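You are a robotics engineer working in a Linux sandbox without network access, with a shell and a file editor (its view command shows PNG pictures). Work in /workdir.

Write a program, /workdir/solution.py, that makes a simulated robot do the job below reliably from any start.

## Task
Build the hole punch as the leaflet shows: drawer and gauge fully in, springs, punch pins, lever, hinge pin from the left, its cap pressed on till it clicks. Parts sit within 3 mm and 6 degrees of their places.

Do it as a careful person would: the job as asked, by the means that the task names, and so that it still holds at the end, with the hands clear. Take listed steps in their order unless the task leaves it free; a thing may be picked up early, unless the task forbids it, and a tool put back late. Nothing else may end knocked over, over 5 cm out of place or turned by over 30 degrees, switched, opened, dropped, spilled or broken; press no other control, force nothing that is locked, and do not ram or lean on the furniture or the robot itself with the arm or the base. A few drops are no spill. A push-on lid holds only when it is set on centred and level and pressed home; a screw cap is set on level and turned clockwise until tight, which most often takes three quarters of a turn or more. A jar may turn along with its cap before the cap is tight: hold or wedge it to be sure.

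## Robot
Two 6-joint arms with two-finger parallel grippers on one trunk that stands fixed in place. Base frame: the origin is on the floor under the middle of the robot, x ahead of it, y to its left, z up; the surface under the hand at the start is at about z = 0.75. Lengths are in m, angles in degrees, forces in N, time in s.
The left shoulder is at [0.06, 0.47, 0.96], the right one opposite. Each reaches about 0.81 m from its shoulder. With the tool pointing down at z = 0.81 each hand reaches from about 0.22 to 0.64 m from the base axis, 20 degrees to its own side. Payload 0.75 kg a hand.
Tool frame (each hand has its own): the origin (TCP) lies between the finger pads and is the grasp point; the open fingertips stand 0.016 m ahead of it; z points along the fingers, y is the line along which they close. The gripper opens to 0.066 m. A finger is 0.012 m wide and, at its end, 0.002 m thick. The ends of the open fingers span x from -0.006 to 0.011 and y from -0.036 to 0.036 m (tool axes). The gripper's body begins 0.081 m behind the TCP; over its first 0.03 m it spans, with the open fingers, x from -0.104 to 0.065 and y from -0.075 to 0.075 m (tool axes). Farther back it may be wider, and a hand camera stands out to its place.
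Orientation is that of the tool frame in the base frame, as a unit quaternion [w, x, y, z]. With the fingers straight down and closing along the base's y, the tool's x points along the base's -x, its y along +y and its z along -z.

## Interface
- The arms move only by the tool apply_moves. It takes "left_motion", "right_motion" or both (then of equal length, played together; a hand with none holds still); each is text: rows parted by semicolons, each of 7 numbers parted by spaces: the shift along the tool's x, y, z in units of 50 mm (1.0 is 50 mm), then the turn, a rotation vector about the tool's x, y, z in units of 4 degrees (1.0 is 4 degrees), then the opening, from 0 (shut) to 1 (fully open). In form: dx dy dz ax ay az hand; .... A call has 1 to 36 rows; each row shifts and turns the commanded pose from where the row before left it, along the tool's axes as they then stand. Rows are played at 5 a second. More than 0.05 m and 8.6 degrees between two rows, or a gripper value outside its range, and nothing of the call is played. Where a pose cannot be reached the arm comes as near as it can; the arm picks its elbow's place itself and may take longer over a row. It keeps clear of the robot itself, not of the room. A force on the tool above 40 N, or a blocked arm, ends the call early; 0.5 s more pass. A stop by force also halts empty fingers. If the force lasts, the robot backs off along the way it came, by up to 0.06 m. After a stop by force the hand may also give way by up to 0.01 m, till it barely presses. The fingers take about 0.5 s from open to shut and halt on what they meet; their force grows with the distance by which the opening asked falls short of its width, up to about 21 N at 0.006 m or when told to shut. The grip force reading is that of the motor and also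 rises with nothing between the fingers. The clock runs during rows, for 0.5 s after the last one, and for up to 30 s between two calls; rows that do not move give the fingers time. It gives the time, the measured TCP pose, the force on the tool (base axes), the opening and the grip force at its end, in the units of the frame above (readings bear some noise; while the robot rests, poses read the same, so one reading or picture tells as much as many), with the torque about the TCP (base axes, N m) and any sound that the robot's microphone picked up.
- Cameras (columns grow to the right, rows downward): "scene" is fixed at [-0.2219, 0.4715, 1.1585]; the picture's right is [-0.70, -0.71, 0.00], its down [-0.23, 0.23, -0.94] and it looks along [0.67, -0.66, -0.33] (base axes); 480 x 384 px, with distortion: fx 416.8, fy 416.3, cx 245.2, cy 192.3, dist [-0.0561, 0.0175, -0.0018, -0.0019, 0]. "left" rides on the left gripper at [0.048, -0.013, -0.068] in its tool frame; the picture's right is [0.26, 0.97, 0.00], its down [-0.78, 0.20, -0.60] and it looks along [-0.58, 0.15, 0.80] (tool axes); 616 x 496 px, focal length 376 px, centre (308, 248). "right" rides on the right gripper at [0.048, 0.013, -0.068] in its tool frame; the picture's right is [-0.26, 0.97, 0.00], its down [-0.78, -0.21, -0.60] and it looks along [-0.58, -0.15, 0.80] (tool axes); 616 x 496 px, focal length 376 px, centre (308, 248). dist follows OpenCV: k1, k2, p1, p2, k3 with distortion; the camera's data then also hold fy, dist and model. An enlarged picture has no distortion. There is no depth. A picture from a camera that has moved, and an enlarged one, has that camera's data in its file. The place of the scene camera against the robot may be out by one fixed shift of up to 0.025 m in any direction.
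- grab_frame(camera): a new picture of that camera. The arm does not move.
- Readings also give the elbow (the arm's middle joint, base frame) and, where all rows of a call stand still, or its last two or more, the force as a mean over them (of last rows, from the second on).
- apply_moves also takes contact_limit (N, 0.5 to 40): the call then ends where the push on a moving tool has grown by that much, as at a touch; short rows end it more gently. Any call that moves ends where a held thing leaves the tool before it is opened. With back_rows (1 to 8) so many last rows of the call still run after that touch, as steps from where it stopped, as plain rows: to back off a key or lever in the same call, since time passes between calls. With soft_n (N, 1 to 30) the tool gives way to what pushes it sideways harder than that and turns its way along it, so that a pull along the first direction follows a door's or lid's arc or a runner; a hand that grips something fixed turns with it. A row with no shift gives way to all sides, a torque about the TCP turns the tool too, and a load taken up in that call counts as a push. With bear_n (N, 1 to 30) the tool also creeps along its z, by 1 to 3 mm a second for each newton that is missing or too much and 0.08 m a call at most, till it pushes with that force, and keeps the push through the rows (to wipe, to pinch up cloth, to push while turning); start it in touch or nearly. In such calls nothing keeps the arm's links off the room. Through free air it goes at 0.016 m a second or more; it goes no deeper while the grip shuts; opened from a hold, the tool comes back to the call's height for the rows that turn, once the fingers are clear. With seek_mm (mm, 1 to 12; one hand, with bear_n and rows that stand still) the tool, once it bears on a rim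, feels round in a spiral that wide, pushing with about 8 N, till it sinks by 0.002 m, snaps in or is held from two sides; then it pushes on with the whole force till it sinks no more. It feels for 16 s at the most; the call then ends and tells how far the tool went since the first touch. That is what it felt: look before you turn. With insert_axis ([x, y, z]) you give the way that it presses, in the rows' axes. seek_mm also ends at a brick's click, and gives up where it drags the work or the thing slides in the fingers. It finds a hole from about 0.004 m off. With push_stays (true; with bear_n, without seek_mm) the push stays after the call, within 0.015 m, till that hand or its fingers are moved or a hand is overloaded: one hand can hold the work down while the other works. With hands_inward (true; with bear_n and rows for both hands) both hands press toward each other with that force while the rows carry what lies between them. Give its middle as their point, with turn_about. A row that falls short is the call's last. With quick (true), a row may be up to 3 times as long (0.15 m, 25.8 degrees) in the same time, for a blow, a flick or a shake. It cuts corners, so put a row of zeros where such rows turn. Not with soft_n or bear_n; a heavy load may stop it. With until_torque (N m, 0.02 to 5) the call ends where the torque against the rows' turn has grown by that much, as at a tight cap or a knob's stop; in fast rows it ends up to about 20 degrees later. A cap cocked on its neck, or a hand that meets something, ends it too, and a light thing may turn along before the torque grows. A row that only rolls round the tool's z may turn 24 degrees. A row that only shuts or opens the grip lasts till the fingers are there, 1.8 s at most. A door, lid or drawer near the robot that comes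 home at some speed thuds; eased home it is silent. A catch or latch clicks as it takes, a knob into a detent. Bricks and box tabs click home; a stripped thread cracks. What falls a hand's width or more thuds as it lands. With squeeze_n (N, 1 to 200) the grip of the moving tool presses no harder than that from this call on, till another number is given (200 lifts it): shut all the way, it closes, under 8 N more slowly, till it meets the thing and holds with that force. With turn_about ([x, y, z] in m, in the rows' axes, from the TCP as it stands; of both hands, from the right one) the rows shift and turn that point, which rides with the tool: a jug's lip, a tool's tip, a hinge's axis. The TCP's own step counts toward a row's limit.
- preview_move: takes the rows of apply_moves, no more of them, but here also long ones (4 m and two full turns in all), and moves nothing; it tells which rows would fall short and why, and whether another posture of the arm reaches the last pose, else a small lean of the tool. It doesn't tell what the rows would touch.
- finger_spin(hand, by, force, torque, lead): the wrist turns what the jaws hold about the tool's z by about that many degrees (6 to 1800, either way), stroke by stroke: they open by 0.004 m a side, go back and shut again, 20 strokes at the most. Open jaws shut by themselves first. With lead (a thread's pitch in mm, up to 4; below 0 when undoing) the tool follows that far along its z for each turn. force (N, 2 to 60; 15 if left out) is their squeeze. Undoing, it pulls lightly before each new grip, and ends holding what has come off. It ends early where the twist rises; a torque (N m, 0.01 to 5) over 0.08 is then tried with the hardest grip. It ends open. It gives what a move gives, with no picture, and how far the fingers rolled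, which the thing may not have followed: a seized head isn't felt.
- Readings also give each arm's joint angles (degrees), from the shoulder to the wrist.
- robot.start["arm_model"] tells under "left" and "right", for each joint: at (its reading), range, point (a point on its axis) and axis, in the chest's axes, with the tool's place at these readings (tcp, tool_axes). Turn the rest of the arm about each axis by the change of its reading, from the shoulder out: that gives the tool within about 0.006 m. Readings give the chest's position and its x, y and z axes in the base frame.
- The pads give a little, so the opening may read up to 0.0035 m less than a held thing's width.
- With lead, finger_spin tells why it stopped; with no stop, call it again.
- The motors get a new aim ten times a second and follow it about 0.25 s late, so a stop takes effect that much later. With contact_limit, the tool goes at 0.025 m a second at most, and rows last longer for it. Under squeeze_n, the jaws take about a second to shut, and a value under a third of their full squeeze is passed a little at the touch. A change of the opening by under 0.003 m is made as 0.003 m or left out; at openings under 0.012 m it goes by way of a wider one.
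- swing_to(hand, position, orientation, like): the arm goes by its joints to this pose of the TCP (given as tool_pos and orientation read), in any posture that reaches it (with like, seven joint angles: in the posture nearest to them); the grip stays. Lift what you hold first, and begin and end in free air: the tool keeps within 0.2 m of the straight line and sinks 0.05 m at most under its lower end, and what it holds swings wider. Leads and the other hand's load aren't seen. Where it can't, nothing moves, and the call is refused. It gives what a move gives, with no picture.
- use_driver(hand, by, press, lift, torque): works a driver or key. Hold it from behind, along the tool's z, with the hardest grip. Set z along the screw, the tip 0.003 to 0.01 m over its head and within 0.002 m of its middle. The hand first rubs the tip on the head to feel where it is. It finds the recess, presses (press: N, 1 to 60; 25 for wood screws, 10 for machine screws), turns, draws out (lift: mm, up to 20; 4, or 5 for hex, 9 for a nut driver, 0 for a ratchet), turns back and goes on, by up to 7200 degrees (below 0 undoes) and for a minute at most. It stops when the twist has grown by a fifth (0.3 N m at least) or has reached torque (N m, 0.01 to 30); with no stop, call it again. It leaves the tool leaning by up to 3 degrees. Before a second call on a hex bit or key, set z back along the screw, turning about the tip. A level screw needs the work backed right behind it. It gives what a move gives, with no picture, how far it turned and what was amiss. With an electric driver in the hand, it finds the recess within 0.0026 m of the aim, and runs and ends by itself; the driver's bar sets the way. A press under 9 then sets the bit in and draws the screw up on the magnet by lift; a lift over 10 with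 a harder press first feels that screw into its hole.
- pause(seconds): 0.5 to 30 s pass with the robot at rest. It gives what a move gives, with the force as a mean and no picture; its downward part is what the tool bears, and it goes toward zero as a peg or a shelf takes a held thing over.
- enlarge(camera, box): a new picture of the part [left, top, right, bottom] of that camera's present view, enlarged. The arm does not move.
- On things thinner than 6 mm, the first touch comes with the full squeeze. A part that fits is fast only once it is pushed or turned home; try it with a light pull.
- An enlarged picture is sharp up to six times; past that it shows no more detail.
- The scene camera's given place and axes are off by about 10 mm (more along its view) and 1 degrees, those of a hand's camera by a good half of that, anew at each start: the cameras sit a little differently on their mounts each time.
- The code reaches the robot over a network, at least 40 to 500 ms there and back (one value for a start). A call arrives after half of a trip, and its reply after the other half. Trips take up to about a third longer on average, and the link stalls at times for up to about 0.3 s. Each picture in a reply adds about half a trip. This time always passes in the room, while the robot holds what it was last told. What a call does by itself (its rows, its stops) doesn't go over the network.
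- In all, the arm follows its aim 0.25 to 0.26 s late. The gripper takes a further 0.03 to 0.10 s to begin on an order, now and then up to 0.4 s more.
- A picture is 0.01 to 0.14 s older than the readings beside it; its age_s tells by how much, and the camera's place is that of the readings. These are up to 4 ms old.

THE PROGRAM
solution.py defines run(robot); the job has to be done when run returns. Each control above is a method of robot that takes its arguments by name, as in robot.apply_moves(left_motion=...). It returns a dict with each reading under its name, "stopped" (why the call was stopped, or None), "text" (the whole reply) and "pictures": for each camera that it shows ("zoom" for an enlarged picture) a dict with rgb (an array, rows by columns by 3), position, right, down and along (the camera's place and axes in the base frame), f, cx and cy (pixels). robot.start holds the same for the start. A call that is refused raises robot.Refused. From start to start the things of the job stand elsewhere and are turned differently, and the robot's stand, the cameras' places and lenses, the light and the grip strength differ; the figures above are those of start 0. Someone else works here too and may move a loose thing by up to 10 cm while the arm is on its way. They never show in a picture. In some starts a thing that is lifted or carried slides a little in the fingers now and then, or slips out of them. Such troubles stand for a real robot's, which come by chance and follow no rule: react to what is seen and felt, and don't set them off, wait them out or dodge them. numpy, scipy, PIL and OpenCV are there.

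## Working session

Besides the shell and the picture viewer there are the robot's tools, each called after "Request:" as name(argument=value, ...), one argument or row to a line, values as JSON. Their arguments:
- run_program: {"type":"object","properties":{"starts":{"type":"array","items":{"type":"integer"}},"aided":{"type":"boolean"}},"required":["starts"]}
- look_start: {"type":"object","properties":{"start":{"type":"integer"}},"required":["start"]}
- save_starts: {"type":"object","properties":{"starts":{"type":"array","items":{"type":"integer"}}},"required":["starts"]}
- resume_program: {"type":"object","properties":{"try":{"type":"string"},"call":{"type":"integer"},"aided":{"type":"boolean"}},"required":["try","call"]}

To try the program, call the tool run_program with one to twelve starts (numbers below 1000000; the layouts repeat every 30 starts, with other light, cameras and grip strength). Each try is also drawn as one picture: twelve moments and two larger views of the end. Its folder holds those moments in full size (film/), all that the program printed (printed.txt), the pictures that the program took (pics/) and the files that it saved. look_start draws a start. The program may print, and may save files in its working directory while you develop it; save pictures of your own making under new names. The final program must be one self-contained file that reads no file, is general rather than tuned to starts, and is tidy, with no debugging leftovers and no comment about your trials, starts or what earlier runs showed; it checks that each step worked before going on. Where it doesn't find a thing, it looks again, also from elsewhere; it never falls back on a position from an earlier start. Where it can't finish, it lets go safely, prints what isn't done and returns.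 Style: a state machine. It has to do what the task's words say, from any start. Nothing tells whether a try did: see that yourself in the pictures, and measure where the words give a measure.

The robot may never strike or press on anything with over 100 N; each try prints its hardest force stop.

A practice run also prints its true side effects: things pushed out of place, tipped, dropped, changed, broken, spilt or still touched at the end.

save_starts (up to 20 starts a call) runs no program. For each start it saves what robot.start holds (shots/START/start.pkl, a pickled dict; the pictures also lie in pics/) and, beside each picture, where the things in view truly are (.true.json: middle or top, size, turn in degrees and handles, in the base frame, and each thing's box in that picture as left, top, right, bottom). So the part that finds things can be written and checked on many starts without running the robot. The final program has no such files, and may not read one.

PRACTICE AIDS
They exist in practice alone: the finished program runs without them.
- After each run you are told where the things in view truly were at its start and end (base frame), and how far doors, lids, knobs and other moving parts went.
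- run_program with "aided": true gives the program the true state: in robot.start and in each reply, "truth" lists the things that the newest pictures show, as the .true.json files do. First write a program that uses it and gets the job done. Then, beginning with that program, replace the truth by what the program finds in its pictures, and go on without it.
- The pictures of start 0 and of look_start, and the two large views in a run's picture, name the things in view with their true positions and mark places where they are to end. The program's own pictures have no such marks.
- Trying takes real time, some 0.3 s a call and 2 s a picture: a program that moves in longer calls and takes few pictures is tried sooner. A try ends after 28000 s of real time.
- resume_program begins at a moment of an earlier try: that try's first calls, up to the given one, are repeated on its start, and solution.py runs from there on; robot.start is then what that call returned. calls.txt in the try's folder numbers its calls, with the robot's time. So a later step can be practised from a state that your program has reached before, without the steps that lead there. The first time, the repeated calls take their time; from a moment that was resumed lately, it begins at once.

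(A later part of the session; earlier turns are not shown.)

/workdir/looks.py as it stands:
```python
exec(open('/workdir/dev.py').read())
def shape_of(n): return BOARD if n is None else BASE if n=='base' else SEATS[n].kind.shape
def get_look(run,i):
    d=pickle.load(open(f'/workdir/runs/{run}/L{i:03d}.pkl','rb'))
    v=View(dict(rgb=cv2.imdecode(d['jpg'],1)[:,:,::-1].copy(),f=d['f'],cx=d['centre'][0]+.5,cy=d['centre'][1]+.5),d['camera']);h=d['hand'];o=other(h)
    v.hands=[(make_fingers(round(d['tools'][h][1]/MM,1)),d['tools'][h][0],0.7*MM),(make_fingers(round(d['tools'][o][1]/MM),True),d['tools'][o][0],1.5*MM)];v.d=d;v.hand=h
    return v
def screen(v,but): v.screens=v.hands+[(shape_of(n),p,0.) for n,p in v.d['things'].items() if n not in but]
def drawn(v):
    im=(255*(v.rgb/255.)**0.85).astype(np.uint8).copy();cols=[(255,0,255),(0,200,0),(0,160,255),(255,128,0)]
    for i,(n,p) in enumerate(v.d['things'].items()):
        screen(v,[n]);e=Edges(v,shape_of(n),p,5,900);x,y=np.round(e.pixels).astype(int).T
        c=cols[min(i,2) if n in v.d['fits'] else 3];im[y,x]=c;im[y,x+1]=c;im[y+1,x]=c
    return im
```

Request:
run_program(
  starts=[125,84,63,81,42,43,44,47,49,55,58,59],
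)

```text
start 125: the program ran to its end; ended at 1245 s after 601 calls; force stops 0; side effects: none; picture: runs/040_start125/film.png
truly, at the start (base frame, m): chip drawer middle [0.291, -0.4, 0.771], turned -141.0 degrees; paper gauge middle [0.277, 0.187, 0.773], turned 93.0 degrees; return spring middle [0.469, -0.037, 0.771], turned 99.0 degrees; punch pin middle [0.439, -0.222, 0.783], turned 53.0 degrees; return spring middle [0.436, 0.05, 0.771], turned -23.0 degrees; punch pin middle [0.437, -0.325, 0.783], turned -90.0 degrees; punch lever middle [0.379, 0.125, 0.779], turned -90.0 degrees; hinge pin middle [0.385, -0.416, 0.774], turned 0.0 degrees; pin cap middle [0.44, -0.428, 0.774], turned -157.0 degrees; punch base middle [0.325, -0.15, 0.806], turned -90.0 degrees; punch parts board middle [0.345, -0.15, 0.765], turned -90.0 degrees; punch leaflet middle [0.603, -0.13, 0.883], turned -90.0 degrees; index card middle [0.61, 0.22, 0.751], turned -87.0 degrees
truly, at the end (base frame, m): chip drawer middle [0.34, -0.164, 0.775], turned -91.0 degrees; paper gauge middle [0.291, -0.133, 0.782], turned -91.0 degrees; return spring middle [0.338, -0.187, 0.812], turned -124.0 degrees; punch pin middle [0.34, -0.116, 0.808], turned -53.0 degrees; return spring middle [0.34, -0.116, 0.812], turned -75.0 degrees; punch pin middle [0.339, -0.187, 0.808], turned 132.0 degrees; punch lever middle [0.324, -0.151, 0.838], turned -91.0 degrees; hinge pin middle [0.369, -0.152, 0.84], turned -1.0 degrees; pin cap middle [0.368, -0.217, 0.84], turned 10.0 degrees; punch base middle [0.326, -0.151, 0.806], turned -91.0 degrees; punch parts board middle [0.345, -0.15, 0.765], turned -90.0 degrees; punch leaflet middle [0.603, -0.13, 0.883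], turned -90.0 degrees; index card middle [0.61, 0.22, 0.751], turned -87.0 degrees
truly, parts that move: white-clipped folder cover turns from 0 (shut) to 182 (open) degrees: -0 at the start, -0 to -0 on the way, -0 at the end; navy folder cover turns from 0 (shut) to 182 (open) degrees: -0 at the start, -0 to -0 on the way, -0 at the end
The hole punch is built.

start 84: the program ran to its end; ended at 1271 s after 583 calls; force stops 0; side effects: none; picture: runs/040_start84/film.png
truly, at the start (base frame, m): chip drawer middle [0.29, -0.234, 0.771], turned 126.0 degrees; paper gauge middle [0.243, 0.313, 0.773], turned -90.0 degrees; return spring middle [0.4, 0.176, 0.771], turned -5.0 degrees; punch pin middle [0.431, -0.051, 0.783], turned 11.0 degrees; return spring middle [0.45, 0.192, 0.771], turned -114.0 degrees; punch pin middle [0.437, -0.125, 0.783], turned -90.0 degrees; punch lever middle [0.379, 0.325, 0.779], turned -90.0 degrees; hinge pin middle [0.384, -0.216, 0.774], turned 0.0 degrees; pin cap middle [0.44, -0.228, 0.774], turned -157.0 degrees; punch base middle [0.325, 0.05, 0.806], turned -90.0 degrees; punch parts board middle [0.345, 0.05, 0.765], turned -90.0 degrees; punch leaflet middle [0.607, 0.025, 0.883], turned -90.0 degrees; index card middle [0.61, 0.42, 0.751], turned -87.0 degrees
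truly, at the end (base frame, m): paper gauge middle [0.291, 0.066, 0.782], turned -90.0 degrees; return spring middle [0.339, 0.012, 0.812], turned 81.0 degrees; punch pin middle [0.34, 0.083, 0.808], turned -1.0 degrees; return spring middle [0.34, 0.084, 0.812], turned -142.0 degrees; punch pin middle [0.339, 0.013, 0.808], turned -167.0 degrees; punch lever middle [0.325, 0.048, 0.838], turned -90.0 degrees; hinge pin middle [0.369, 0.048, 0.84], turned 180.0 degrees; index card middle [0.61, 0.42, 0.751], turned -87.0 degrees; punch base middle [0.326, 0.048, 0.806], turned -90.0 degrees; punch parts board middle [0.345, 0.05, 0.765], turned -90.0 degrees
truly, parts that move: manila folder cover turns from 0 (shut) to 182 (open) degrees: -0 at the start, -0 to -0 on the way, -0 at the end; white-clipped folder cover turns from 0 (shut) to 182 (open) degrees: -0 at the start, -0 to -0 on the way, -0 at the end; navy folder cover turns from 0 (shut) to 182 (open) degrees: -0 at the start, -0 to -0 on the way, -0 at the end
The hole punch is built.

start 63: the program ran to its end; ended at 1107 s after 636 calls; force stops 0; side effects: none; picture: runs/040_start63/film.png
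truly, at the start (base frame, m): chip drawer middle [0.266, -0.257, 0.771], turned -94.0 degrees; paper gauge middle [0.28, 0.324, 0.769], turned 106.0 degrees; return spring middle [0.43, 0.06, 0.771], turned 113.0 degrees; punch pin middle [0.472, -0.195, 0.783], turned 51.0 degrees; return spring middle [0.444, 0.113, 0.771], turned 89.0 degrees; punch pin middle [0.437, -0.225, 0.783], turned -90.0 degrees; punch lever middle [0.379, 0.225, 0.779], turned -90.0 degrees; hinge pin middle [0.384, -0.316, 0.774], turned 0.0 degrees; pin cap middle [0.44, -0.328, 0.774], turned -157.0 degrees; punch base middle [0.325, -0.05, 0.806], turned -90.0 degrees; punch parts board middle [0.345, -0.05, 0.765], turned -90.0 degrees; punch leaflet middle [0.605, -0.069, 0.883], turned -87.0 degrees; index card middle [0.61, 0.32, 0.751], turned -87.0 degrees
truly, at the end (base frame, m): chip drawer middle [0.34, -0.064, 0.775], turned -90.0 degrees; paper gauge middle [0.292, -0.033, 0.782], turned -90.0 degrees; return spring middle [0.34, -0.087, 0.812], turned 134.0 degrees; punch pin middle [0.339, -0.086, 0.808], turned -57.0 degrees; punch lever middle [0.325, -0.052, 0.838], turned -90.0 degrees; pin cap middle [0.37, -0.115, 0.84], turned 0.0 degrees; index card middle [0.61, 0.32, 0.751], turned -87.0 degrees; punch base middle [0.326, -0.051, 0.806], turned -90.0 degrees; punch parts board middle [0.345, -0.05, 0.765], turned -90.0 degrees
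truly, parts that move: white-clipped folder cover turns from 0 (shut) to 182 (open) degrees: -0 at the start, -0 to -0 on the way, -0 at the end; navy folder cover turns from 0 (shut) to 182 (open) degrees: -0 at the start, -0 to -0 on the way, -0 at the end
The hole punch is built.

start 81: the program ran to its end; ended at 1291 s after 759 calls; force stops 0; side effects: none; picture: runs/040_start81/film.png
truly, at the start (base frame, m): chip drawer middle [0.253, -0.343, 0.771], turned -90.0 degrees; paper gauge middle [0.243, 0.163, 0.773], turned -90.0 degrees; return spring middle [0.459, 0.001, 0.771], turned -72.0 degrees; punch pin middle [0.424, -0.191, 0.783], turned 31.0 degrees; return spring middle [0.402, 0.073, 0.771], turned -7.0 degrees; punch pin middle [0.437, -0.275, 0.783], turned -90.0 degrees; punch lever middle [0.379, 0.175, 0.779], turned -90.0 degrees; hinge pin middle [0.384, -0.366, 0.774], turned 0.0 degrees; pin cap middle [0.44, -0.378, 0.774], turned -157.0 degrees; punch base middle [0.325, -0.1, 0.806], turned -90.0 degrees; punch parts board middle [0.345, -0.1, 0.765], turned -90.0 degrees; punch leaflet middle [0.605, -0.096, 0.883], turned -92.0 degrees; index card middle [0.61, 0.27, 0.751], turned -87.0 degrees
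truly, at the end (base frame, m): chip drawer middle [0.342, -0.117, 0.775], turned -90.0 degrees; paper gauge middle [0.294, -0.086, 0.782], turned -90.0 degrees; return spring middle [0.343, -0.139, 0.812], turned -101.0 degrees; punch pin middle [0.343, -0.069, 0.808], turned -61.0 degrees; return spring middle [0.343, -0.069, 0.812], turned -74.0 degrees; punch pin middle [0.343, -0.139, 0.808], turned -56.0 degrees; punch lever middle [0.328, -0.104, 0.838], turned -90.0 degrees; hinge pin middle [0.373, -0.104, 0.84], turned 0.0 degrees; pin cap middle [0.373, -0.169, 0.84], turned 179.0 degrees; punch base middle [0.329, -0.104, 0.806], turned -90.0 degrees; punch parts board middle [0.345, -0.1, 0.765], turned -90.0 degrees; index card middle [0.61, 0.27, 0.751], turned -87.0 degrees
truly, parts that move: white-clipped folder cover turns from 0 (shut) to 182 (open) degrees: -0 at the start, -0 to -0 on the way, -0 at the end
Trouble in pick: the drawer is not where it was
Trouble in relay: there is no way to take the cap
The hole punch is built.

start 42: the program ran to its end; ended at 1125 s after 592 calls; force stops 0; side effects: none; picture: runs/040_start42/film.png
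truly, at the start (base frame, m): chip drawer middle [0.251, -0.337, 0.771], turned -96.0 degrees; paper gauge middle [0.271, 0.279, 0.773], turned 108.0 degrees; return spring middle [0.428, 0.019, 0.771], turned -109.0 degrees; punch pin middle [0.445, -0.091, 0.783], turned -41.0 degrees; return spring middle [0.45, 0.088, 0.771], turned -166.0 degrees; punch pin middle [0.411, -0.153, 0.783], turned -152.0 degrees; punch lever middle [0.379, 0.225, 0.779], turned -90.0 degrees; hinge pin middle [0.385, -0.316, 0.774], turned 0.0 degrees; pin cap middle [0.44, -0.328, 0.774], turned -157.0 degrees; punch base middle [0.325, -0.05, 0.806], turned -90.0 degrees; punch parts board middle [0.345, -0.05, 0.765], turned -90.0 degrees; punch leaflet middle [0.611, -0.025, 0.883], turned -93.0 degrees; white-clipped folder middle [0.696, -0.545, 0.763], turned -98.0 degrees; white-clipped folder cover middle [0.689, -0.557, 0.766], turned to -0.0 degrees (shut 0.0, open 182.0); manila folder cover middle [0.676, -0.57, 0.759], turned to -0.0 degrees (shut 0.0, open 182.0)
truly, at the end (base frame, m): paper gauge middle [0.292, -0.032, 0.782], turned -90.0 degrees; return spring middle [0.34, -0.016, 0.812], turned -4.0 degrees; punch pin middle [0.341, -0.015, 0.808], turned -87.0 degrees; return spring middle [0.34, -0.086, 0.812], turned 146.0 degrees; punch pin middle [0.341, -0.086, 0.808], turned -136.0 degrees; punch lever middle [0.326, -0.051, 0.838], turned -90.0 degrees; hinge pin middle [0.37, -0.05, 0.84], turned 0.0 degrees; index card middle [0.61, 0.32, 0.751], turned -87.0 degrees; punch base middle [0.326, -0.05, 0.806], turned -90.0 degrees; punch parts board middle [0.345, -0.05, 0.765], turned -90.0 degrees
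truly, parts that move: white-clipped folder cover turns from 0 (shut) to 182 (open) degrees: -0 at the start, -0 to -0 on the way, -0 at the end; manila folder cover turns from 0 (shut) to 182 (open) degrees: -0 at the start, -0 to -0 on the way, -0 at the end; navy folder cover turns from 0 (shut) to 182 (open) degrees: -0 at the start, -0 to -0 on the way, -0 at the end
Trouble in pick: the left spring is not where it was
The hole punch is built.

start 43: the program ran to its end; ended at 1026 s after 581 calls; force stops 0; side effects: none; picture: runs/040_start43/film.png
truly, at the start (base frame, m): chip drawer middle [0.297, -0.247, 0.771], turned -112.0 degrees; paper gauge middle [0.243, 0.213, 0.773], turned -90.0 degrees; return spring middle [0.401, 0.057, 0.771], turned -17.0 degrees; punch pin middle [0.455, -0.147, 0.783], turned -32.0 degrees; return spring middle [0.43, 0.125, 0.771], turned -90.0 degrees; punch pin middle [0.437, -0.225, 0.783], turned -90.0 degrees; punch lever middle [0.379, 0.225, 0.779], turned -90.0 degrees; hinge pin middle [0.384, -0.316, 0.774], turned 0.0 degrees; pin cap middle [0.44, -0.328, 0.774], turned -157.0 degrees; punch base middle [0.325, -0.05, 0.806], turned -90.0 degrees; punch parts board middle [0.345, -0.05, 0.765], turned -90.0 degrees; punch leaflet middle [0.606, -0.063, 0.883], turned -91.0 degrees
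truly, at the end (base frame, m): chip drawer middle [0.343, -0.072, 0.775], turned -85.0 degrees; paper gauge middle [0.292, -0.045, 0.782], turned -85.0 degrees; return spring middle [0.344, -0.095, 0.812], turned -79.0 degrees; punch pin middle [0.339, -0.024, 0.808], turned 3.0 degrees; return spring middle [0.339, -0.024, 0.812], turned -108.0 degrees; punch pin middle [0.344, -0.094, 0.808], turned -95.0 degrees; punch lever middle [0.327, -0.061, 0.838], turned -85.0 degrees; hinge pin middle [0.372, -0.057, 0.84], turned 5.0 degrees; pin cap middle [0.377, -0.121, 0.84], turned -176.0 degrees; index card middle [0.61, 0.32, 0.751], turned -87.0 degrees; punch base middle [0.328, -0.06, 0.806], turned -85.0 degrees; punch parts board middle [0.345, -0.05, 0.765], turned -90.0 degrees
truly, parts that move: white-clipped folder cover turns from 0 (shut) to 182 (open) degrees: -0 at the start, -0 to -0 on the way, -0 at the end; navy folder cover turns from 0 (shut) to 182 (open) degrees: -0 at the start, -0 to -0 on the way, -0 at the end
Trouble in insert: the gauge pushes the base along
The hole punch is built.

start 44: the program ran to its end; ended at 1058 s after 589 calls; force stops 0; side effects: none; picture: runs/040_start44/film.png
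truly, at the start (base frame, m): chip drawer middle [0.255, -0.311, 0.771], turned -90.0 degrees; paper gauge middle [0.264, 0.2, 0.773], turned -90.0 degrees; return spring middle [0.434, 0.048, 0.771], turned 71.0 degrees; punch pin middle [0.472, -0.123, 0.783], turned -137.0 degrees; return spring middle [0.459, 0.132, 0.771], turned 121.0 degrees; punch pin middle [0.423, -0.21, 0.783], turned -136.0 degrees; punch lever middle [0.379, 0.225, 0.779], turned -90.0 degrees; hinge pin middle [0.384, -0.316, 0.774], turned 0.0 degrees; pin cap middle [0.44, -0.328, 0.774], turned -157.0 degrees; punch base middle [0.325, -0.05, 0.806], turned -90.0 degrees; punch parts board middle [0.345, -0.05, 0.765], turned -90.0 degrees; punch leaflet middle [0.613, -0.073, 0.883], turned -95.0 degrees; index card middle [0.61, 0.32, 0.751], turned -87.0 degrees
truly, at the end (base frame, m): paper gauge middle [0.293, -0.036, 0.782], turned -89.0 degrees; return spring middle [0.34, -0.089, 0.812], turned 51.0 degrees; punch pin middle [0.34, -0.019, 0.808], turned -138.0 degrees; return spring middle [0.34, -0.019, 0.812], turned 113.0 degrees; punch pin middle [0.341, -0.088, 0.808], turned 14.0 degrees; punch lever middle [0.325, -0.054, 0.838], turned -89.0 degrees; hinge pin middle [0.37, -0.053, 0.84], turned 1.0 degrees; index card middle [0.61, 0.32, 0.751], turned -87.0 degrees; punch base middle [0.326, -0.054, 0.806], turned -89.0 degrees; punch parts board middle [0.345, -0.05, 0.765], turned -90.0 degrees
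truly, parts that move: white-clipped folder cover turns from 0 (shut) to 182 (open) degrees: -0 at the start, -0 to -0 on the way, -0 at the end; navy folder cover turns from 0 (shut) to 182 (open) degrees: -0 at the start, -0 to -0 on the way, -0 at the end
The hole punch is built.

start 47: the program ran to its end; ended at 1208 s after 602 calls; force stops 0; side effects: none; picture: runs/040_start47/film.png
truly, at the start (base frame, m): chip drawer middle [0.355, -0.261, 0.771], turned -90.0 degrees; paper gauge middle [0.343, 0.263, 0.773], turned -90.0 degrees; return spring middle [0.563, 0.172, 0.771], turned -25.0 degrees; punch pin middle [0.532, -0.073, 0.783], turned -35.0 degrees; return spring middle [0.556, 0.207, 0.771], turned -71.0 degrees; punch pin middle [0.537, -0.175, 0.783], turned -90.0 degrees; punch lever middle [0.479, 0.275, 0.779], turned -90.0 degrees; hinge pin middle [0.485, -0.266, 0.774], turned 0.0 degrees; pin cap middle [0.54, -0.278, 0.774], turned -157.0 degrees; punch base middle [0.425, 0.0, 0.806], turned -90.0 degrees; punch parts board middle [0.445, 0.0, 0.765], turned -90.0 degrees; stationery drawer middle [0.414, 0.05, 0.637], slid to 0.0 (shut 0.0, open 0.27); punch leaflet middle [0.703, -0.015, 0.883], turned -89.0 degrees; index card middle [0.71, 0.37, 0.751], turned -87.0 degrees
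truly, at the end (base frame, m): paper gauge middle [0.393, 0.017, 0.782], turned -91.0 degrees; return spring middle [0.439, -0.037, 0.812], turned -68.0 degrees; punch pin middle [0.441, 0.034, 0.808], turned -51.0 degrees; return spring middle [0.441, 0.033, 0.812], turned -63.0 degrees; punch pin middle [0.44, -0.037, 0.808], turned -135.0 degrees; punch lever middle [0.425, -0.002, 0.838], turned -91.0 degrees; hinge pin middle [0.47, -0.002, 0.84], turned -1.0 degrees
truly, parts that move: stationery drawer slides from 0 (shut) to 270 (open) mm: 0 at the start, 0 to 0 on the way, 0 at the end; white-clipped folder cover turns from 0 (shut) to 182 (open) degrees: -0 at the start, -0 to -0 on the way, -0 at the end; navy folder cover turns from 0 (shut) to 182 (open) degrees: -0 at the start, -0 to -0 on the way, -0 at the end
The hole punch is built.

start 49: the program ran to its end; ended at 1250 s after 593 calls; force stops 0; side effects: none; picture: runs/040_start49/film.png
truly, at the start (base frame, m): chip drawer middle [0.305, -0.261, 0.771], turned -90.0 degrees; paper gauge middle [0.322, 0.217, 0.773], turned -60.0 degrees; return spring middle [0.495, 0.122, 0.771], turned -177.0 degrees; punch pin middle [0.488, -0.036, 0.783], turned -34.0 degrees; return spring middle [0.499, 0.197, 0.771], turned -44.0 degrees; punch pin middle [0.487, -0.175, 0.783], turned -90.0 degrees; punch lever middle [0.429, 0.275, 0.779], turned -90.0 degrees; hinge pin middle [0.434, -0.266, 0.774], turned 0.0 degrees; pin cap middle [0.49, -0.278, 0.774], turned -157.0 degrees; punch base middle [0.375, 0.0, 0.806], turned -90.0 degrees; punch parts board middle [0.395, 0.0, 0.765], turned -90.0 degrees; stationery drawer middle [0.364, 0.05, 0.637],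 slid to 0.0 (shut 0.0, open 0.27); punch leaflet middle [0.661, 0.004, 0.883], turned -94.0 degrees
truly, at the end (base frame, m): chip drawer middle [0.39, -0.013, 0.775], turned -90.0 degrees; paper gauge middle [0.341, 0.018, 0.782], turned -90.0 degrees; return spring middle [0.389, -0.036, 0.812], turned 146.0 degrees; punch pin middle [0.39, 0.035, 0.808], turned -19.0 degrees; return spring middle [0.389, 0.035, 0.812], turned 25.0 degrees; punch pin middle [0.389, -0.035, 0.808], turned -121.0 degrees; punch lever middle [0.374, -0.001, 0.838], turned -90.0 degrees; hinge pin middle [0.419, 0.0, 0.84], turned 0.0 degrees; pin cap middle [0.419, -0.065, 0.84], turned 3.0 degrees; index card middle [0.66, 0.37, 0.751], turned -87.0 degrees
truly, parts that move: stationery drawer slides from 0 (shut) to 270 (open) mm: 0 at the start, 0 to 0 on the way, 0 at the end; white-clipped folder cover turns from 0 (shut) to 182 (open) degrees: -0 at the start, -0 to -0 on the way, -0 at the end; navy folder cover turns from 0 (shut) to 182 (open) degrees: -0 at the start, -0 to -0 on the way, -0 at the end
The hole punch is built.

start 55: the program ran to its end; ended at 1176 s after 609 calls; force stops 0; side effects: none; picture: runs/040_start55/film.png
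truly, at the start (base frame, m): chip drawer middle [0.255, -0.311, 0.771], turned -90.0 degrees; paper gauge middle [0.266, 0.277, 0.773], turned -56.0 degrees; return spring middle [0.404, 0.046, 0.771], turned 34.0 degrees; punch pin middle [0.472, -0.106, 0.783], turned -162.0 degrees; return spring middle [0.414, 0.081, 0.771], turned -174.0 degrees; punch pin middle [0.423, -0.218, 0.783], turned -157.0 degrees; punch lever middle [0.379, 0.225, 0.779], turned -90.0 degrees; hinge pin middle [0.384, -0.316, 0.774], turned 0.0 degrees; pin cap middle [0.44, -0.328, 0.774], turned -157.0 degrees; punch base middle [0.325, -0.05, 0.806], turned -90.0 degrees; punch parts board middle [0.345, -0.05, 0.765], turned -90.0 degrees; punch leaflet middle [0.597, -0.039, 0.883], turned -90.0 degrees; index card middle [0.61, 0.32, 0.751], turned -87.0 degrees
truly, at the end (base frame, m): chip drawer middle [0.339, -0.064, 0.775], turned -91.0 degrees; paper gauge middle [0.292, -0.033, 0.782], turned -90.0 degrees; return spring middle [0.34, -0.087, 0.812], turned 52.0 degrees; punch pin middle [0.34, -0.017, 0.808], turned -169.0 degrees; return spring middle [0.34, -0.017, 0.812], turned -157.0 degrees; punch pin middle [0.339, -0.087, 0.808], turned -80.0 degrees; punch lever middle [0.325, -0.052, 0.838], turned -91.0 degrees; hinge pin middle [0.37, -0.051, 0.84], turned 179.0 degrees; pin cap middle [0.369, -0.116, 0.84], turned -1.0 degrees; index card middle [0.61, 0.32, 0.751], turned -87.0 degrees; punch base middle [0.326, -0.052, 0.806], turned -91.0 degrees; punch parts board middle [0.345, -0.05, 0.765], turned -90.0 degrees
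truly, parts that move: white-clipped folder cover turns from 0 (shut) to 182 (open) degrees: -0 at the start, -0 to -0 on the way, -0 at the end; navy folder cover turns from 0 (shut) to 182 (open) degrees: -0 at the start, -0 to -0 on the way, -0 at the end
The hole punch is built.

start 58: the program ran to its end; ended at 1166 s after 615 calls; force stops 0; side effects: none; picture: runs/040_start58/film.png
truly, at the start (base frame, m): chip drawer middle [0.282, -0.301, 0.771], turned -122.0 degrees; paper gauge middle [0.243, 0.213, 0.773], turned -90.0 degrees; return spring middle [0.443, 0.033, 0.771], turned 6.0 degrees; punch pin middle [0.437, -0.175, 0.783], turned -90.0 degrees; return spring middle [0.44, 0.15, 0.771], turned -45.0 degrees; punch pin middle [0.437, -0.225, 0.783], turned -90.0 degrees; punch lever middle [0.379, 0.225, 0.779], turned -90.0 degrees; hinge pin middle [0.384, -0.316, 0.774], turned 0.0 degrees; pin cap middle [0.44, -0.328, 0.774], turned -157.0 degrees; punch base middle [0.325, -0.05, 0.806], turned -90.0 degrees; punch parts board middle [0.345, -0.05, 0.765], turned -90.0 degrees; punch leaflet middle [0.601, -0.076, 0.883], turned -92.0 degrees; index card middle [0.61, 0.32, 0.751], turned -87.0 degrees
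truly, at the end (base frame, m): paper gauge middle [0.292, -0.033, 0.782], turned -90.0 degrees; return spring middle [0.339, -0.086, 0.812], turned -9.0 degrees; punch pin middle [0.339, -0.016, 0.808], turned -135.0 degrees; return spring middle [0.34, -0.016, 0.812], turned 22.0 degrees; punch pin middle [0.34, -0.086, 0.808], turned 136.0 degrees; punch lever middle [0.325, -0.051, 0.838], turned -90.0 degrees; hinge pin middle [0.37, -0.051, 0.84], turned -180.0 degrees; index card middle [0.61, 0.32, 0.751], turned -87.0 degrees; punch base middle [0.326, -0.051, 0.806], turned -90.0 degrees; punch parts board middle [0.345, -0.05, 0.765], turned -90.0 degrees
truly, parts that move: white-clipped folder cover turns from 0 (shut) to 182 (open) degrees: -0 at the start, -0 to -0 on the way, -0 at the end; navy folder cover turns from 0 (shut) to 182 (open) degrees: -0 at the start, -0 to -0 on the way, -0 at the end; manila folder cover turns from 0 (shut) to 182 (open) degrees: -0 at the start, -0 to -0 on the way, -0 at the end
Trouble in pick: the gauge is not where it was
Trouble in pick: the cap is not where it was
The hole punch is built.

start 59: the program ran to its end; ended at 1546 s after 551 calls; force stops 0; side effects: none; picture: runs/040_start59/film.png
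truly, at the start (base frame, m): chip drawer middle [0.274, -0.378, 0.771], turned 66.0 degrees; paper gauge middle [0.243, 0.213, 0.773], turned -90.0 degrees; return spring middle [0.456, 0.032, 0.771], turned 3.0 degrees; punch pin middle [0.437, -0.175, 0.783], turned -90.0 degrees; return spring middle [0.407, 0.139, 0.771], turned 14.0 degrees; punch pin middle [0.437, -0.225, 0.783], turned -90.0 degrees; punch lever middle [0.379, 0.225, 0.779], turned -90.0 degrees; hinge pin middle [0.384, -0.316, 0.774], turned 0.0 degrees; pin cap middle [0.44, -0.328, 0.774], turned -157.0 degrees; punch base middle [0.325, -0.05, 0.806], turned -90.0 degrees; punch parts board middle [0.345, -0.05, 0.765], turned -90.0 degrees; punch leaflet middle [0.6, -0.063, 0.883], turned -89.0 degrees; index card middle [0.61, 0.32, 0.751], turned -87.0 degrees
truly, at the end (base frame, m): chip drawer middle [0.34, -0.063, 0.775], turned -89.0 degrees; paper gauge middle [0.291, -0.033, 0.782], turned -89.0 degrees; return spring middle [0.34, -0.084, 0.812], turned -141.0 degrees; punch pin middle [0.339, -0.015, 0.808], turned -49.0 degrees; return spring middle [0.339, -0.015, 0.812], turned 111.0 degrees; punch pin middle [0.341, -0.085, 0.809], turned -73.0 degrees; punch lever middle [0.216, -0.052, 0.775], turned -89.0 degrees; hinge pin middle [0.384, -0.316, 0.774], turned 0.0 degrees; pin cap middle [0.44, -0.328, 0.774], turned -157.0 degrees; punch base middle [0.325, -0.05, 0.806], turned -89.0 degrees; punch parts board middle [0.345, -0.05, 0.765], turned -90.0 degrees
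truly, parts that move: white-clipped folder cover turns from 0 (shut) to 182 (open) degrees: -0 at the start, -0 to -0 on the way, -0 at the end; navy folder cover turns from 0 (shut) to 182 (open) degrees: -0 at the start, -0 to -0 on the way, -0 at the end
Trouble in pick: the right spring is not where it was
Trouble in insert: the robot stopped: stopped in row 9 (left hand): the held thing left the tool; the commanded pose is now the measured one
Trouble in check: the lever is not on the base
Trouble in locate: the lever is nowhere to be seen
Trouble in locate: the lever is nowhere to be seen
Trouble in locate: the lever is nowhere to be seen
Trouble in locate: the lever is nowhere to be seen
Not done: lever, hinge pin, cap
```

```bash
cd /workdir; grep -n -E "====|PRINT|STOPPED|find |examine|picked|prefers|TEXT" runs/040_start59/out.txt | sed -n '/lever/,$p' | cut -c1-220 | tail -70
```

```text
246:[244] ==== S21 choose right spring ('left', 20) cpu 84 t 503.9
247:[244] ==== S22 locate right spring ('left', 20) cpu 84 t 503.9
251:[251] find right spring [110.09 -11.5   -0.17] [-0.15  0.26 -0.03] merit 0.8869381698861394 cpu 85
252:[251] ==== S23 choose right spring ('left', 20) cpu 85 t 521.8
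253:[251] ==== S24 pick right spring ('right', 20) cpu 86 t 521.8
258:[263] picked right spring right 20 gap 11.5 slip [ 0.41  0.14  0.5  -0.04  1.35  0.04]
259:[263] ==== S25 insert right spring ('right', 20) cpu 87 t 551.3
290:[292] ==== S26 check right spring ('right', 20) cpu 91 t 606.4
295:[296] prefers right spring False
296:[296] examine right spring True [0.2  0.88 1.61]
298:[296] ==== S27 choose right spring ('right', 20) cpu 93 t 606.4
299:[296] ==== S28 pick left pin ('right', 20) cpu 93 t 606.4
304:[307] picked left pin right 20 gap 12.7 slip [-0.11  0.01 -0.81 -0.22 -0.13 -0.22]
305:[307] ==== S29 insert left pin ('right', 20) cpu 94 t 628.7
341:[341] ==== S30 check left pin ('right', 20) cpu 98 t 688.8
346:[345] examine left pin True [0.43 0.04 1.06]
348:[345] ==== S31 choose left pin ('right', 20) cpu 98 t 688.8
349:[345] ==== S32 pick right pin ('right', 20) cpu 99 t 688.8
354:[356] picked right pin right 20 gap 12.7 slip [ 1.12  0.   -1.23 -0.54 -1.93 -0.12]
355:[356] ==== S33 insert right pin ('right', 20) cpu 99 t 711.3
387:[385] ==== S34 check right pin ('right', 20) cpu 103 t 756.3
392:[389] examine right pin True [0.47 0.72 0.97]
394:[389] ==== S35 choose right pin ('right', 20) cpu 104 t 756.3
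395:[389] ==== S36 pick lever ('left', 20) cpu 104 t 756.3
400:[400] picked lever left 20 gap 49.4 slip [-0.56  0.07 -0.23  0.01 -0.43  0.05]
401:[400] ==== S37 insert lever ('left', 20) cpu 104 t 780.4
409:[410] prefers lever False
412:[412] STOPPED stopped in row 9 (left hand): the held thing left the tool; the commanded pose is now the measured one
413:[412] TEXT stopped in row 9 (left hand): the held thing left the tool; the commanded pose is now the measured one
414:[413] PRINT Trouble in insert: the robot stopped: stopped in row 9 (left hand): the held thing left the tool; the commanded pose is now the measured one
415:[413] ==== S38 recover lever ('left', 20) cpu 107 t 808.7
417:[419] ==== S39 choose lever ('left', 20) cpu 107 t 833.6
418:[419] ==== S40 check lever ('left', 20) cpu 107 t 833.6
425:[426] examine lever False [17.12  1.14  0.81]
434:[435] examine lever False [0. 0. 0.]
435:[435] PRINT Trouble in check: the lever is not on the base
436:[435] ==== S41 recover lever ('left', 20) cpu 114 t 863.5
438:[439] ==== S42 choose lever ('left', 20) cpu 114 t 881.9
439:[439] ==== S43 locate lever ('left', 20) cpu 114 t 881.9
443:[446] find lever False merit None cpu 127
447:[452] find lever False merit None cpu 145
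451:[458] find lever False merit None cpu 165
454:[462] find lever False merit None cpu 207
455:[462] PRINT Trouble in locate: the lever is nowhere to be seen
456:[462] ==== S44 recover lever ('left', 20) cpu 207 t 996.7
458:[467] ==== S45 choose lever ('left', 20) cpu 208 t 1049.3
459:[467] ==== S46 locate lever ('left', 20) cpu 208 t 1049.3
463:[474] find lever False merit None cpu 218
467:[480] find lever False merit None cpu 236
471:[486] find lever False merit None cpu 258
474:[490] find lever False merit None cpu 299
475:[490] PRINT Trouble in locate: the lever is nowhere to be seen
476:[490] ==== S47 recover lever ('left', 20) cpu 299 t 1164.1
478:[495] ==== S48 choose lever ('left', 20) cpu 300 t 1216.9
479:[495] ==== S49 locate lever ('left', 20) cpu 300 t 1216.9
483:[502] find lever False merit None cpu 313
487:[508] find lever False merit None cpu 331
491:[514] find lever False merit None cpu 350
494:[518] find lever False merit None cpu 387
495:[518] PRINT Trouble in locate: the lever is nowhere to be seen
496:[518] ==== S50 recover lever ('left', 20) cpu 387 t 1331.0
498:[523] ==== S51 choose lever ('left', 20) cpu 388 t 1383.5
499:[523] ==== S52 locate lever ('left', 20) cpu 388 t 1383.5
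503:[530] find lever False merit None cpu 398
507:[536] find lever False merit None cpu 416
511:[542] find lever False merit None cpu 434
514:[546] find lever False merit None cpu 469
515:[546] PRINT Trouble in locate: the lever is nowhere to be seen
516:[546] ==== S53 recover lever ('left', 20) cpu 469 t 1494.1
519:[551] PRINT Not done: lever, hinge pin, cap
```

View /workdir/runs/040_start59/film.png

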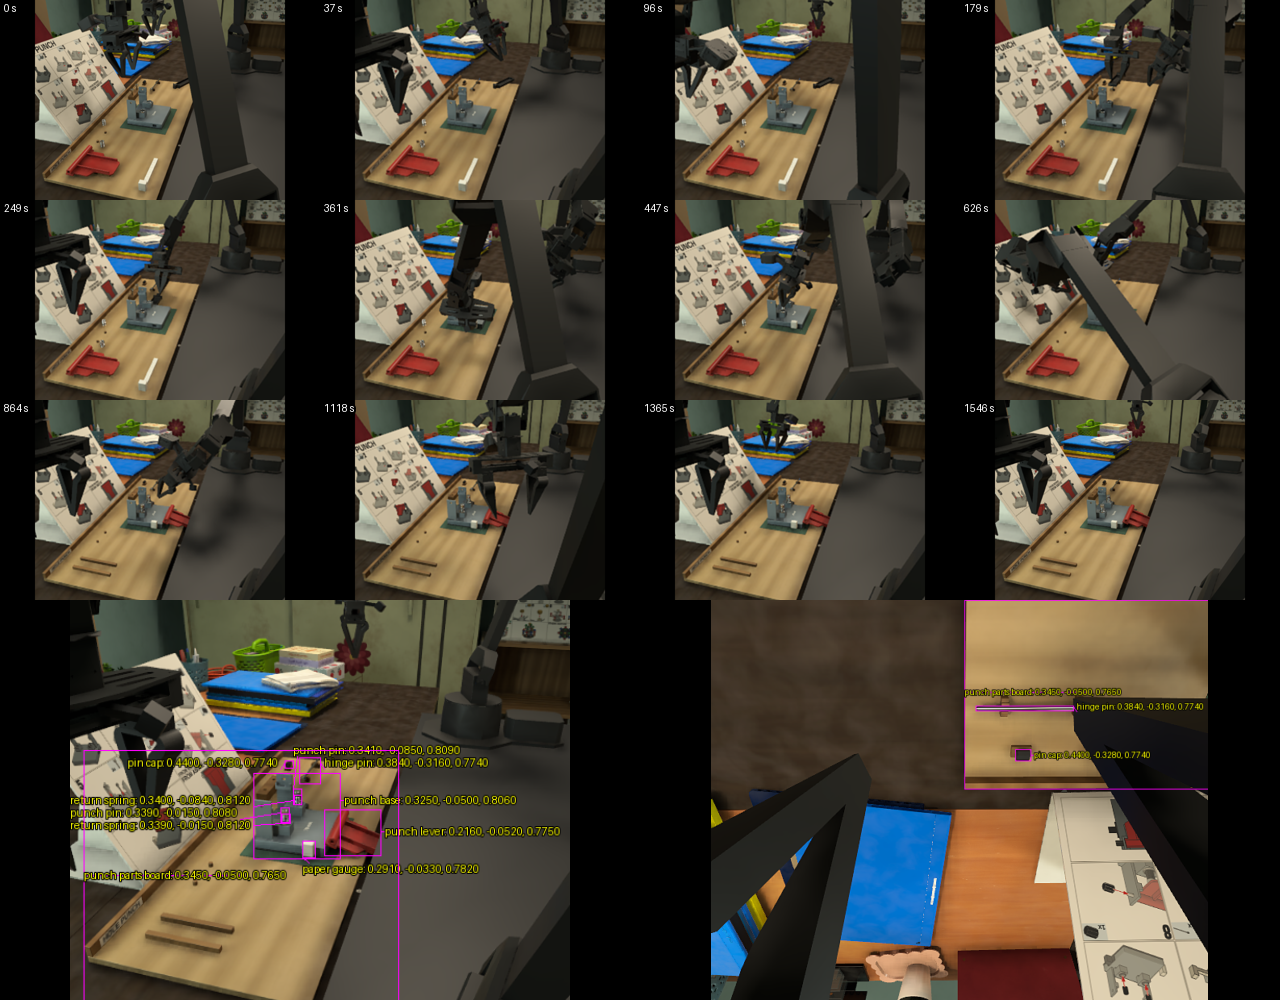

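```bash
cd /workdir; sed -n 395,460p runs/040_start59/out.txt | cut -c1-200; cat show.py | head -30
```

```text
[389] ==== S36 pick lever ('left', 20) cpu 104 t 756.3
[391] L182 left z1.0 board:0.98/236(0.7,0.1d) lever:0.87/412(0.3,0.3d)
[392] L183 left z1.0 board:0.98/240(0.1,0.0d) lever:0.88/417(0.0,0.0d)
[394] L184 left z1.0 board:0.98/233(0.3,0.1d) lever:0.84/485(0.1,0.1d)
[400] L185 left z1.0 board:1.00/23(0.2,0.0d) lever:0.83/490(0.4,0.5d)
[400] picked lever left 20 gap 49.4 slip [-0.56  0.07 -0.23  0.01 -0.43  0.05]
[400] ==== S37 insert lever ('left', 20) cpu 104 t 780.4
[403] L186 left z1.0 board:0.94/189(0.6,0.0d)
[404] watch right True [ 132.9  -207.45  157.97]
[405] L187 right z1.0 board:0.89/287(1.0,0.1d) base:0.70/386(0.6,0.1d)
[407] L188 right z1.0 board:0.88/274(0.1,0.0d) base:0.69/376(0.1,0.0d) lever:0.79/228(5.7,4.2d)
[408] L189 right z2.7 board:0.89/176(0.1,0.0d) base:0.73/490(0.1,0.0d) lever:0.82/490(0.2,0.3d)
[409] L190 left z1.0 board:0.92/146(0.2,0.0d) base:0.84/38(0.2,0.0d) lever:0.76/490(0.1,0.2d)
[410] L191 left z1.0 board:0.92/142(0.0,0.0d) base:0.87/40(0.1,0.0d) lever:0.78/490(0.1,0.1d)
[410] prefers lever False
[410]    F l look short 25.9 aside [-1.2  2.1] rot [ 0.3 -3.7  0.4] F [  2.9 -10.5  -2.6] base [ 0.27 -0.73] 0.7
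[411]    F l peck 21.8 short 19.3 aside [-0.3 -2.8] rot [-0.6  0.3 -0. ] F [-7.1 14.7 -0.2]
[412] STOPPED stopped in row 9 (left hand): the held thing left the tool; the commanded pose is now the measured one
[412] TEXT stopped in row 9 (left hand): the held thing left the tool; the commanded pose is now the measured one
[413] PRINT Trouble in insert: the robot stopped: stopped in row 9 (left hand): the held thing left the tool; the commanded pose is now the measured one
[413] ==== S38 recover lever ('left', 20) cpu 107 t 808.7
[418] L192 left z1.0 board:0.90/490(0.7,0.2d) base:0.87/103(0.5,0.3d)
[419] ==== S39 choose lever ('left', 20) cpu 107 t 833.6
[419] ==== S40 check lever ('left', 20) cpu 107 t 833.6
[420] watch right True [ -67.87 -121.77  200.9 ]
[421] L193 right z1.0 board:0.82/417(0.4,0.2d) base:0.70/305(0.4,0.0d) lever:0.24/429!(0.0,0.0d)
[422] L194 right z1.8 board:0.85/448(0.1,0.0d) base:0.72/490(0.1,0.0d) lever:0.19/490!(0.0,0.0d)
[424] watch left True [-66.66 123.32 202.1 ]
[425] L195 left z1.0 board:0.90/355(0.4,0.1d) base:0.78/270(0.1,0.0d) lever:0.23/457!(0.0,0.0d)
[426] L196 left z1.7 board:0.92/388(0.1,0.0d) base:0.80/470(0.1,0.0d) lever:0.19/490!(0.0,0.0d)
[426] examine lever False [17.12  1.14  0.81]
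[427] L197 left z1.0 board:0.90/399(0.0,0.0d) base:0.78/286(0.0,0.0d) lever:0.25/371!(0.0,0.0d)
[428] L198 left z1.8 board:0.92/473(0.0,0.0d) base:0.80/490(0.0,0.0d) lever:0.21/490!(0.0,0.0d)
[429] watch left True [-67.03 124.19 184.92]
[430] L199 left z1.0 board:0.86/383(0.2,0.0d) base:0.77/346(0.0,0.0d) lever:0.20/411!(0.0,0.0d)
[431] L200 left z1.8 board:0.88/425(0.0,0.0d) base:0.80/490(0.0,0.0d) lever:0.19/490!(0.0,0.0d)
[433] watch right True [-136.42   65.66  156.41]
[434] L201 right z1.0 board:0.91/256(0.5,0.2d) base:0.71/282(0.1,0.0d) lever:0.25/372!(0.0,0.0d)
[435] L202 right z1.8 board:0.97/126(0.1,0.0d) base:0.81/435(0.0,0.0d) lever:0.23/490!(0.0,0.0d)
[435] examine lever False [0. 0. 0.]
[435] PRINT Trouble in check: the lever is not on the base
[435] ==== S41 recover lever ('left', 20) cpu 114 t 863.5
[438] L203 left z1.0 board:0.88/490(0.7,0.2d) base:0.73/373(0.2,0.1d)
[439] ==== S42 choose lever ('left', 20) cpu 114 t 881.9
[439] ==== S43 locate lever ('left', 20) cpu 114 t 881.9
[441] L204 left z1.0 board:0.93/490(0.6,0.1d) base:0.74/430(0.3,0.1d)
[443] L205 left z1.0 board:0.93/490(0.4,0.2d) base:0.75/296(0.1,0.0d)
[446] L206 right z1.0 board:0.88/446(0.3,0.0d) base:0.66/490(0.2,0.1d)
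[446] find lever False merit None cpu 127
[448] L207 left z1.0 board:0.91/470(0.7,0.1d)
[450] L208 left z1.0 board:0.88/490(0.4,0.1d)
[452] L209 left z1.0 board:0.70/484(0.5,0.0d) base:0.70/234(0.1,0.0d)
[452] find lever False merit None cpu 145
[454] L210 right z1.0 board:0.91/472(0.4,0.1d)
[456] L211 right z1.0 board:0.87/364(0.5,0.1d)
[458] L212 right z1.0 board:0.62/381(0.2,0.1d) base:0.65/101(0.2,0.0d)
[458] find lever False merit None cpu 165
[460] L213 right z1.0 board:0.76/431(0.9,0.1d)
[462] L214 left z1.0 board:0.78/433(0.5,0.1d) base:0.65/169(0.3,0.1d)
[462] find lever False merit None cpu 207
[462] PRINT Trouble in locate: the lever is nowhere to be seen
[462] ==== S44 recover lever ('left', 20) cpu 207 t 996.7
[466] L215 left z1.0 board:0.88/490(0.6,0.2d) base:0.73/388(0.2,0.1d)
[467] ==== S45 choose lever ('left', 20) cpu 208 t 1049.3
[467] ==== S46 locate lever ('left', 20) cpu 208 t 1049.3
[469] L216 left z1.0 board:0.93/490(0.5,0.1d) base:0.73/431(0.3,0.1d)
exec(open('/workdir/looks.py').read())
I=[int(a) for a in sys.argv[2].split(',')]
sheet([drawn(get_look(sys.argv[1],i)) for i in I],int(sys.argv[3]) if len(sys.argv)>3 else 3,tags=I,scale=float(sys.argv[4]) if len(sys.argv)>4 else 0.85)
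```

```bash
cd /workdir; python3 show.py 040_start59 188,189,193,195,204,206 3 0.85; cat looks.py; cat h6.py; cat p1.py
```

```text
exec(open('/workdir/dev.py').read())
def shape_of(n): return BOARD if n is None else BASE if n=='base' else SEATS[n].kind.shape
def get_look(run,i):
    d=pickle.load(open(f'/workdir/runs/{run}/L{i:03d}.pkl','rb'))
    v=View(dict(rgb=cv2.imdecode(d['jpg'],1)[:,:,::-1].copy(),f=d['f'],cx=d['centre'][0]+.5,cy=d['centre'][1]+.5),d['camera']);h=d['hand'];o=other(h)
    v.hands=[(make_fingers(round(d['tools'][h][1]/MM,1)),d['tools'][h][0],0.7*MM),(make_fingers(round(d['tools'][o][1]/MM),True),d['tools'][o][0],1.5*MM)];v.d=d;v.hand=h
    return v
def screen(v,but): v.screens=v.hands+[(shape_of(n),p,0.) for n,p in v.d['things'].items() if n not in but]
def drawn(v):
    im=(255*(v.rgb/255.)**0.85).astype(np.uint8).copy();cols=[(255,0,255),(0,200,0),(0,160,255),(255,128,0)]
    for i,(n,p) in enumerate(v.d['things'].items()):
        screen(v,[n]);e=Edges(v,shape_of(n),p,5,900);x,y=np.round(e.pixels).astype(int).T
        c=cols[min(i,2) if n in v.d['fits'] else 3];im[y,x]=c;im[y,x+1]=c;im[y+1,x]=c
    return im
exec(open('/workdir/h1.py').read().split("if __name__=='__main__':\n    names")[0])
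run,k,n=sys.argv[1],int(sys.argv[2]),sys.argv[3];J=job_of(run,k);S=J.scene;kind=SEATS[n].kind
L=[];on=False
for l in open(f'runs/{run}/out.txt'):
    if '====' in l: on=f'S{k:02d}' in l
    w=l.split()
    if on and w[1][0]=='L' and w[1][1:].isdigit(): L.append(int(w[1][1:]))
    if on and w[1]=='find': break
print(L);views=[get_look(run,i) for i in L];reg=around(S.lost_at[n][-1],0.13)
for j,found in enumerate(J.finder._candidates(kind,views,haunts(kind,reg))):
    print(j,[(round(float(f.score),2),round(float(f.support),2),(apply(f.pose,kind.centre)*1000).round().tolist(),round(angle_between(f.pose[:3,2],Z))) for f in sorted(found,key=lambda f:-f.score)[:3]])
if J.finder.find(n,kind,views,reg,0.2):
    P=J.belief.world(n);print(fmtp(P),P[:3,2])
    for Q in (P,P@pose([0,0,.018],turn(X*np.pi))):
        J.belief.local[n]=Q;print([(p.hand,p.lean,round(p.cost)) for p in J.planner.to_seat(n,Q)],[(p.hand,p.lean,round(p.cost)) for p in J.planner.plans(n,kind,Q,[Q],False)])
    for v in views: v.d['things'][n]=P;v.d['fits'].append(n)
sheet([drawn(v) for v in views],3,scale=0.75)
exec(open('/workdir/dev.py').read());exec(open('/workdir/z_debug.py').read())
def say(*a): pass
class R0:
    Refused=Exception
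def job_of(run,k): return load_job(open(f'/workdir/runs/{run}/S{k:02d}.pkl','rb').read(),R0())
if __name__=='__main__':
    J=job_of('019_start0',2);B=J.belief;P=J.planner;S=J.scene
    for n,seat in SEATS.items():
        t=time.time();pl=P.to_seat(n,seat,B.world(n));print(n,[(p.hand,p.lean,round(float(p.cost))) for p in pl[:4]],round(time.time()-t,1))
        if not pl:
            r=P.stopover(n,seat,B.world(n));print('  stop',r and (fmtp(r[0]),r[1].hand,r[1].lean),round(time.time()-t,1))
        B.put(n,'base',seat.pose,spread(1,1))
        if seat.push:
            p=P.to_push(n,seat,seat.let_go);print('  push',p and (p.hand,p.lean,p.cost))
            for lean in (30,50,70):
              if n in('cap','hinge pin'):
                T=B.world('base')@seat.pose@seat.push.tool(lean);q=B.joints_for(p.hand,T);Jt=(lever_of(pose(-Grip.NAIL))@joint_twists(q))[:3];Jw=T[:3,:3]@Jt
                print('    ',lean,q/DEG,'lead deg@25N',Jw.T@seat.way*25/STIFFNESS/DEG,'C mm/N',Jw@(Jw.T@seat.way/STIFFNESS)*1000)
```

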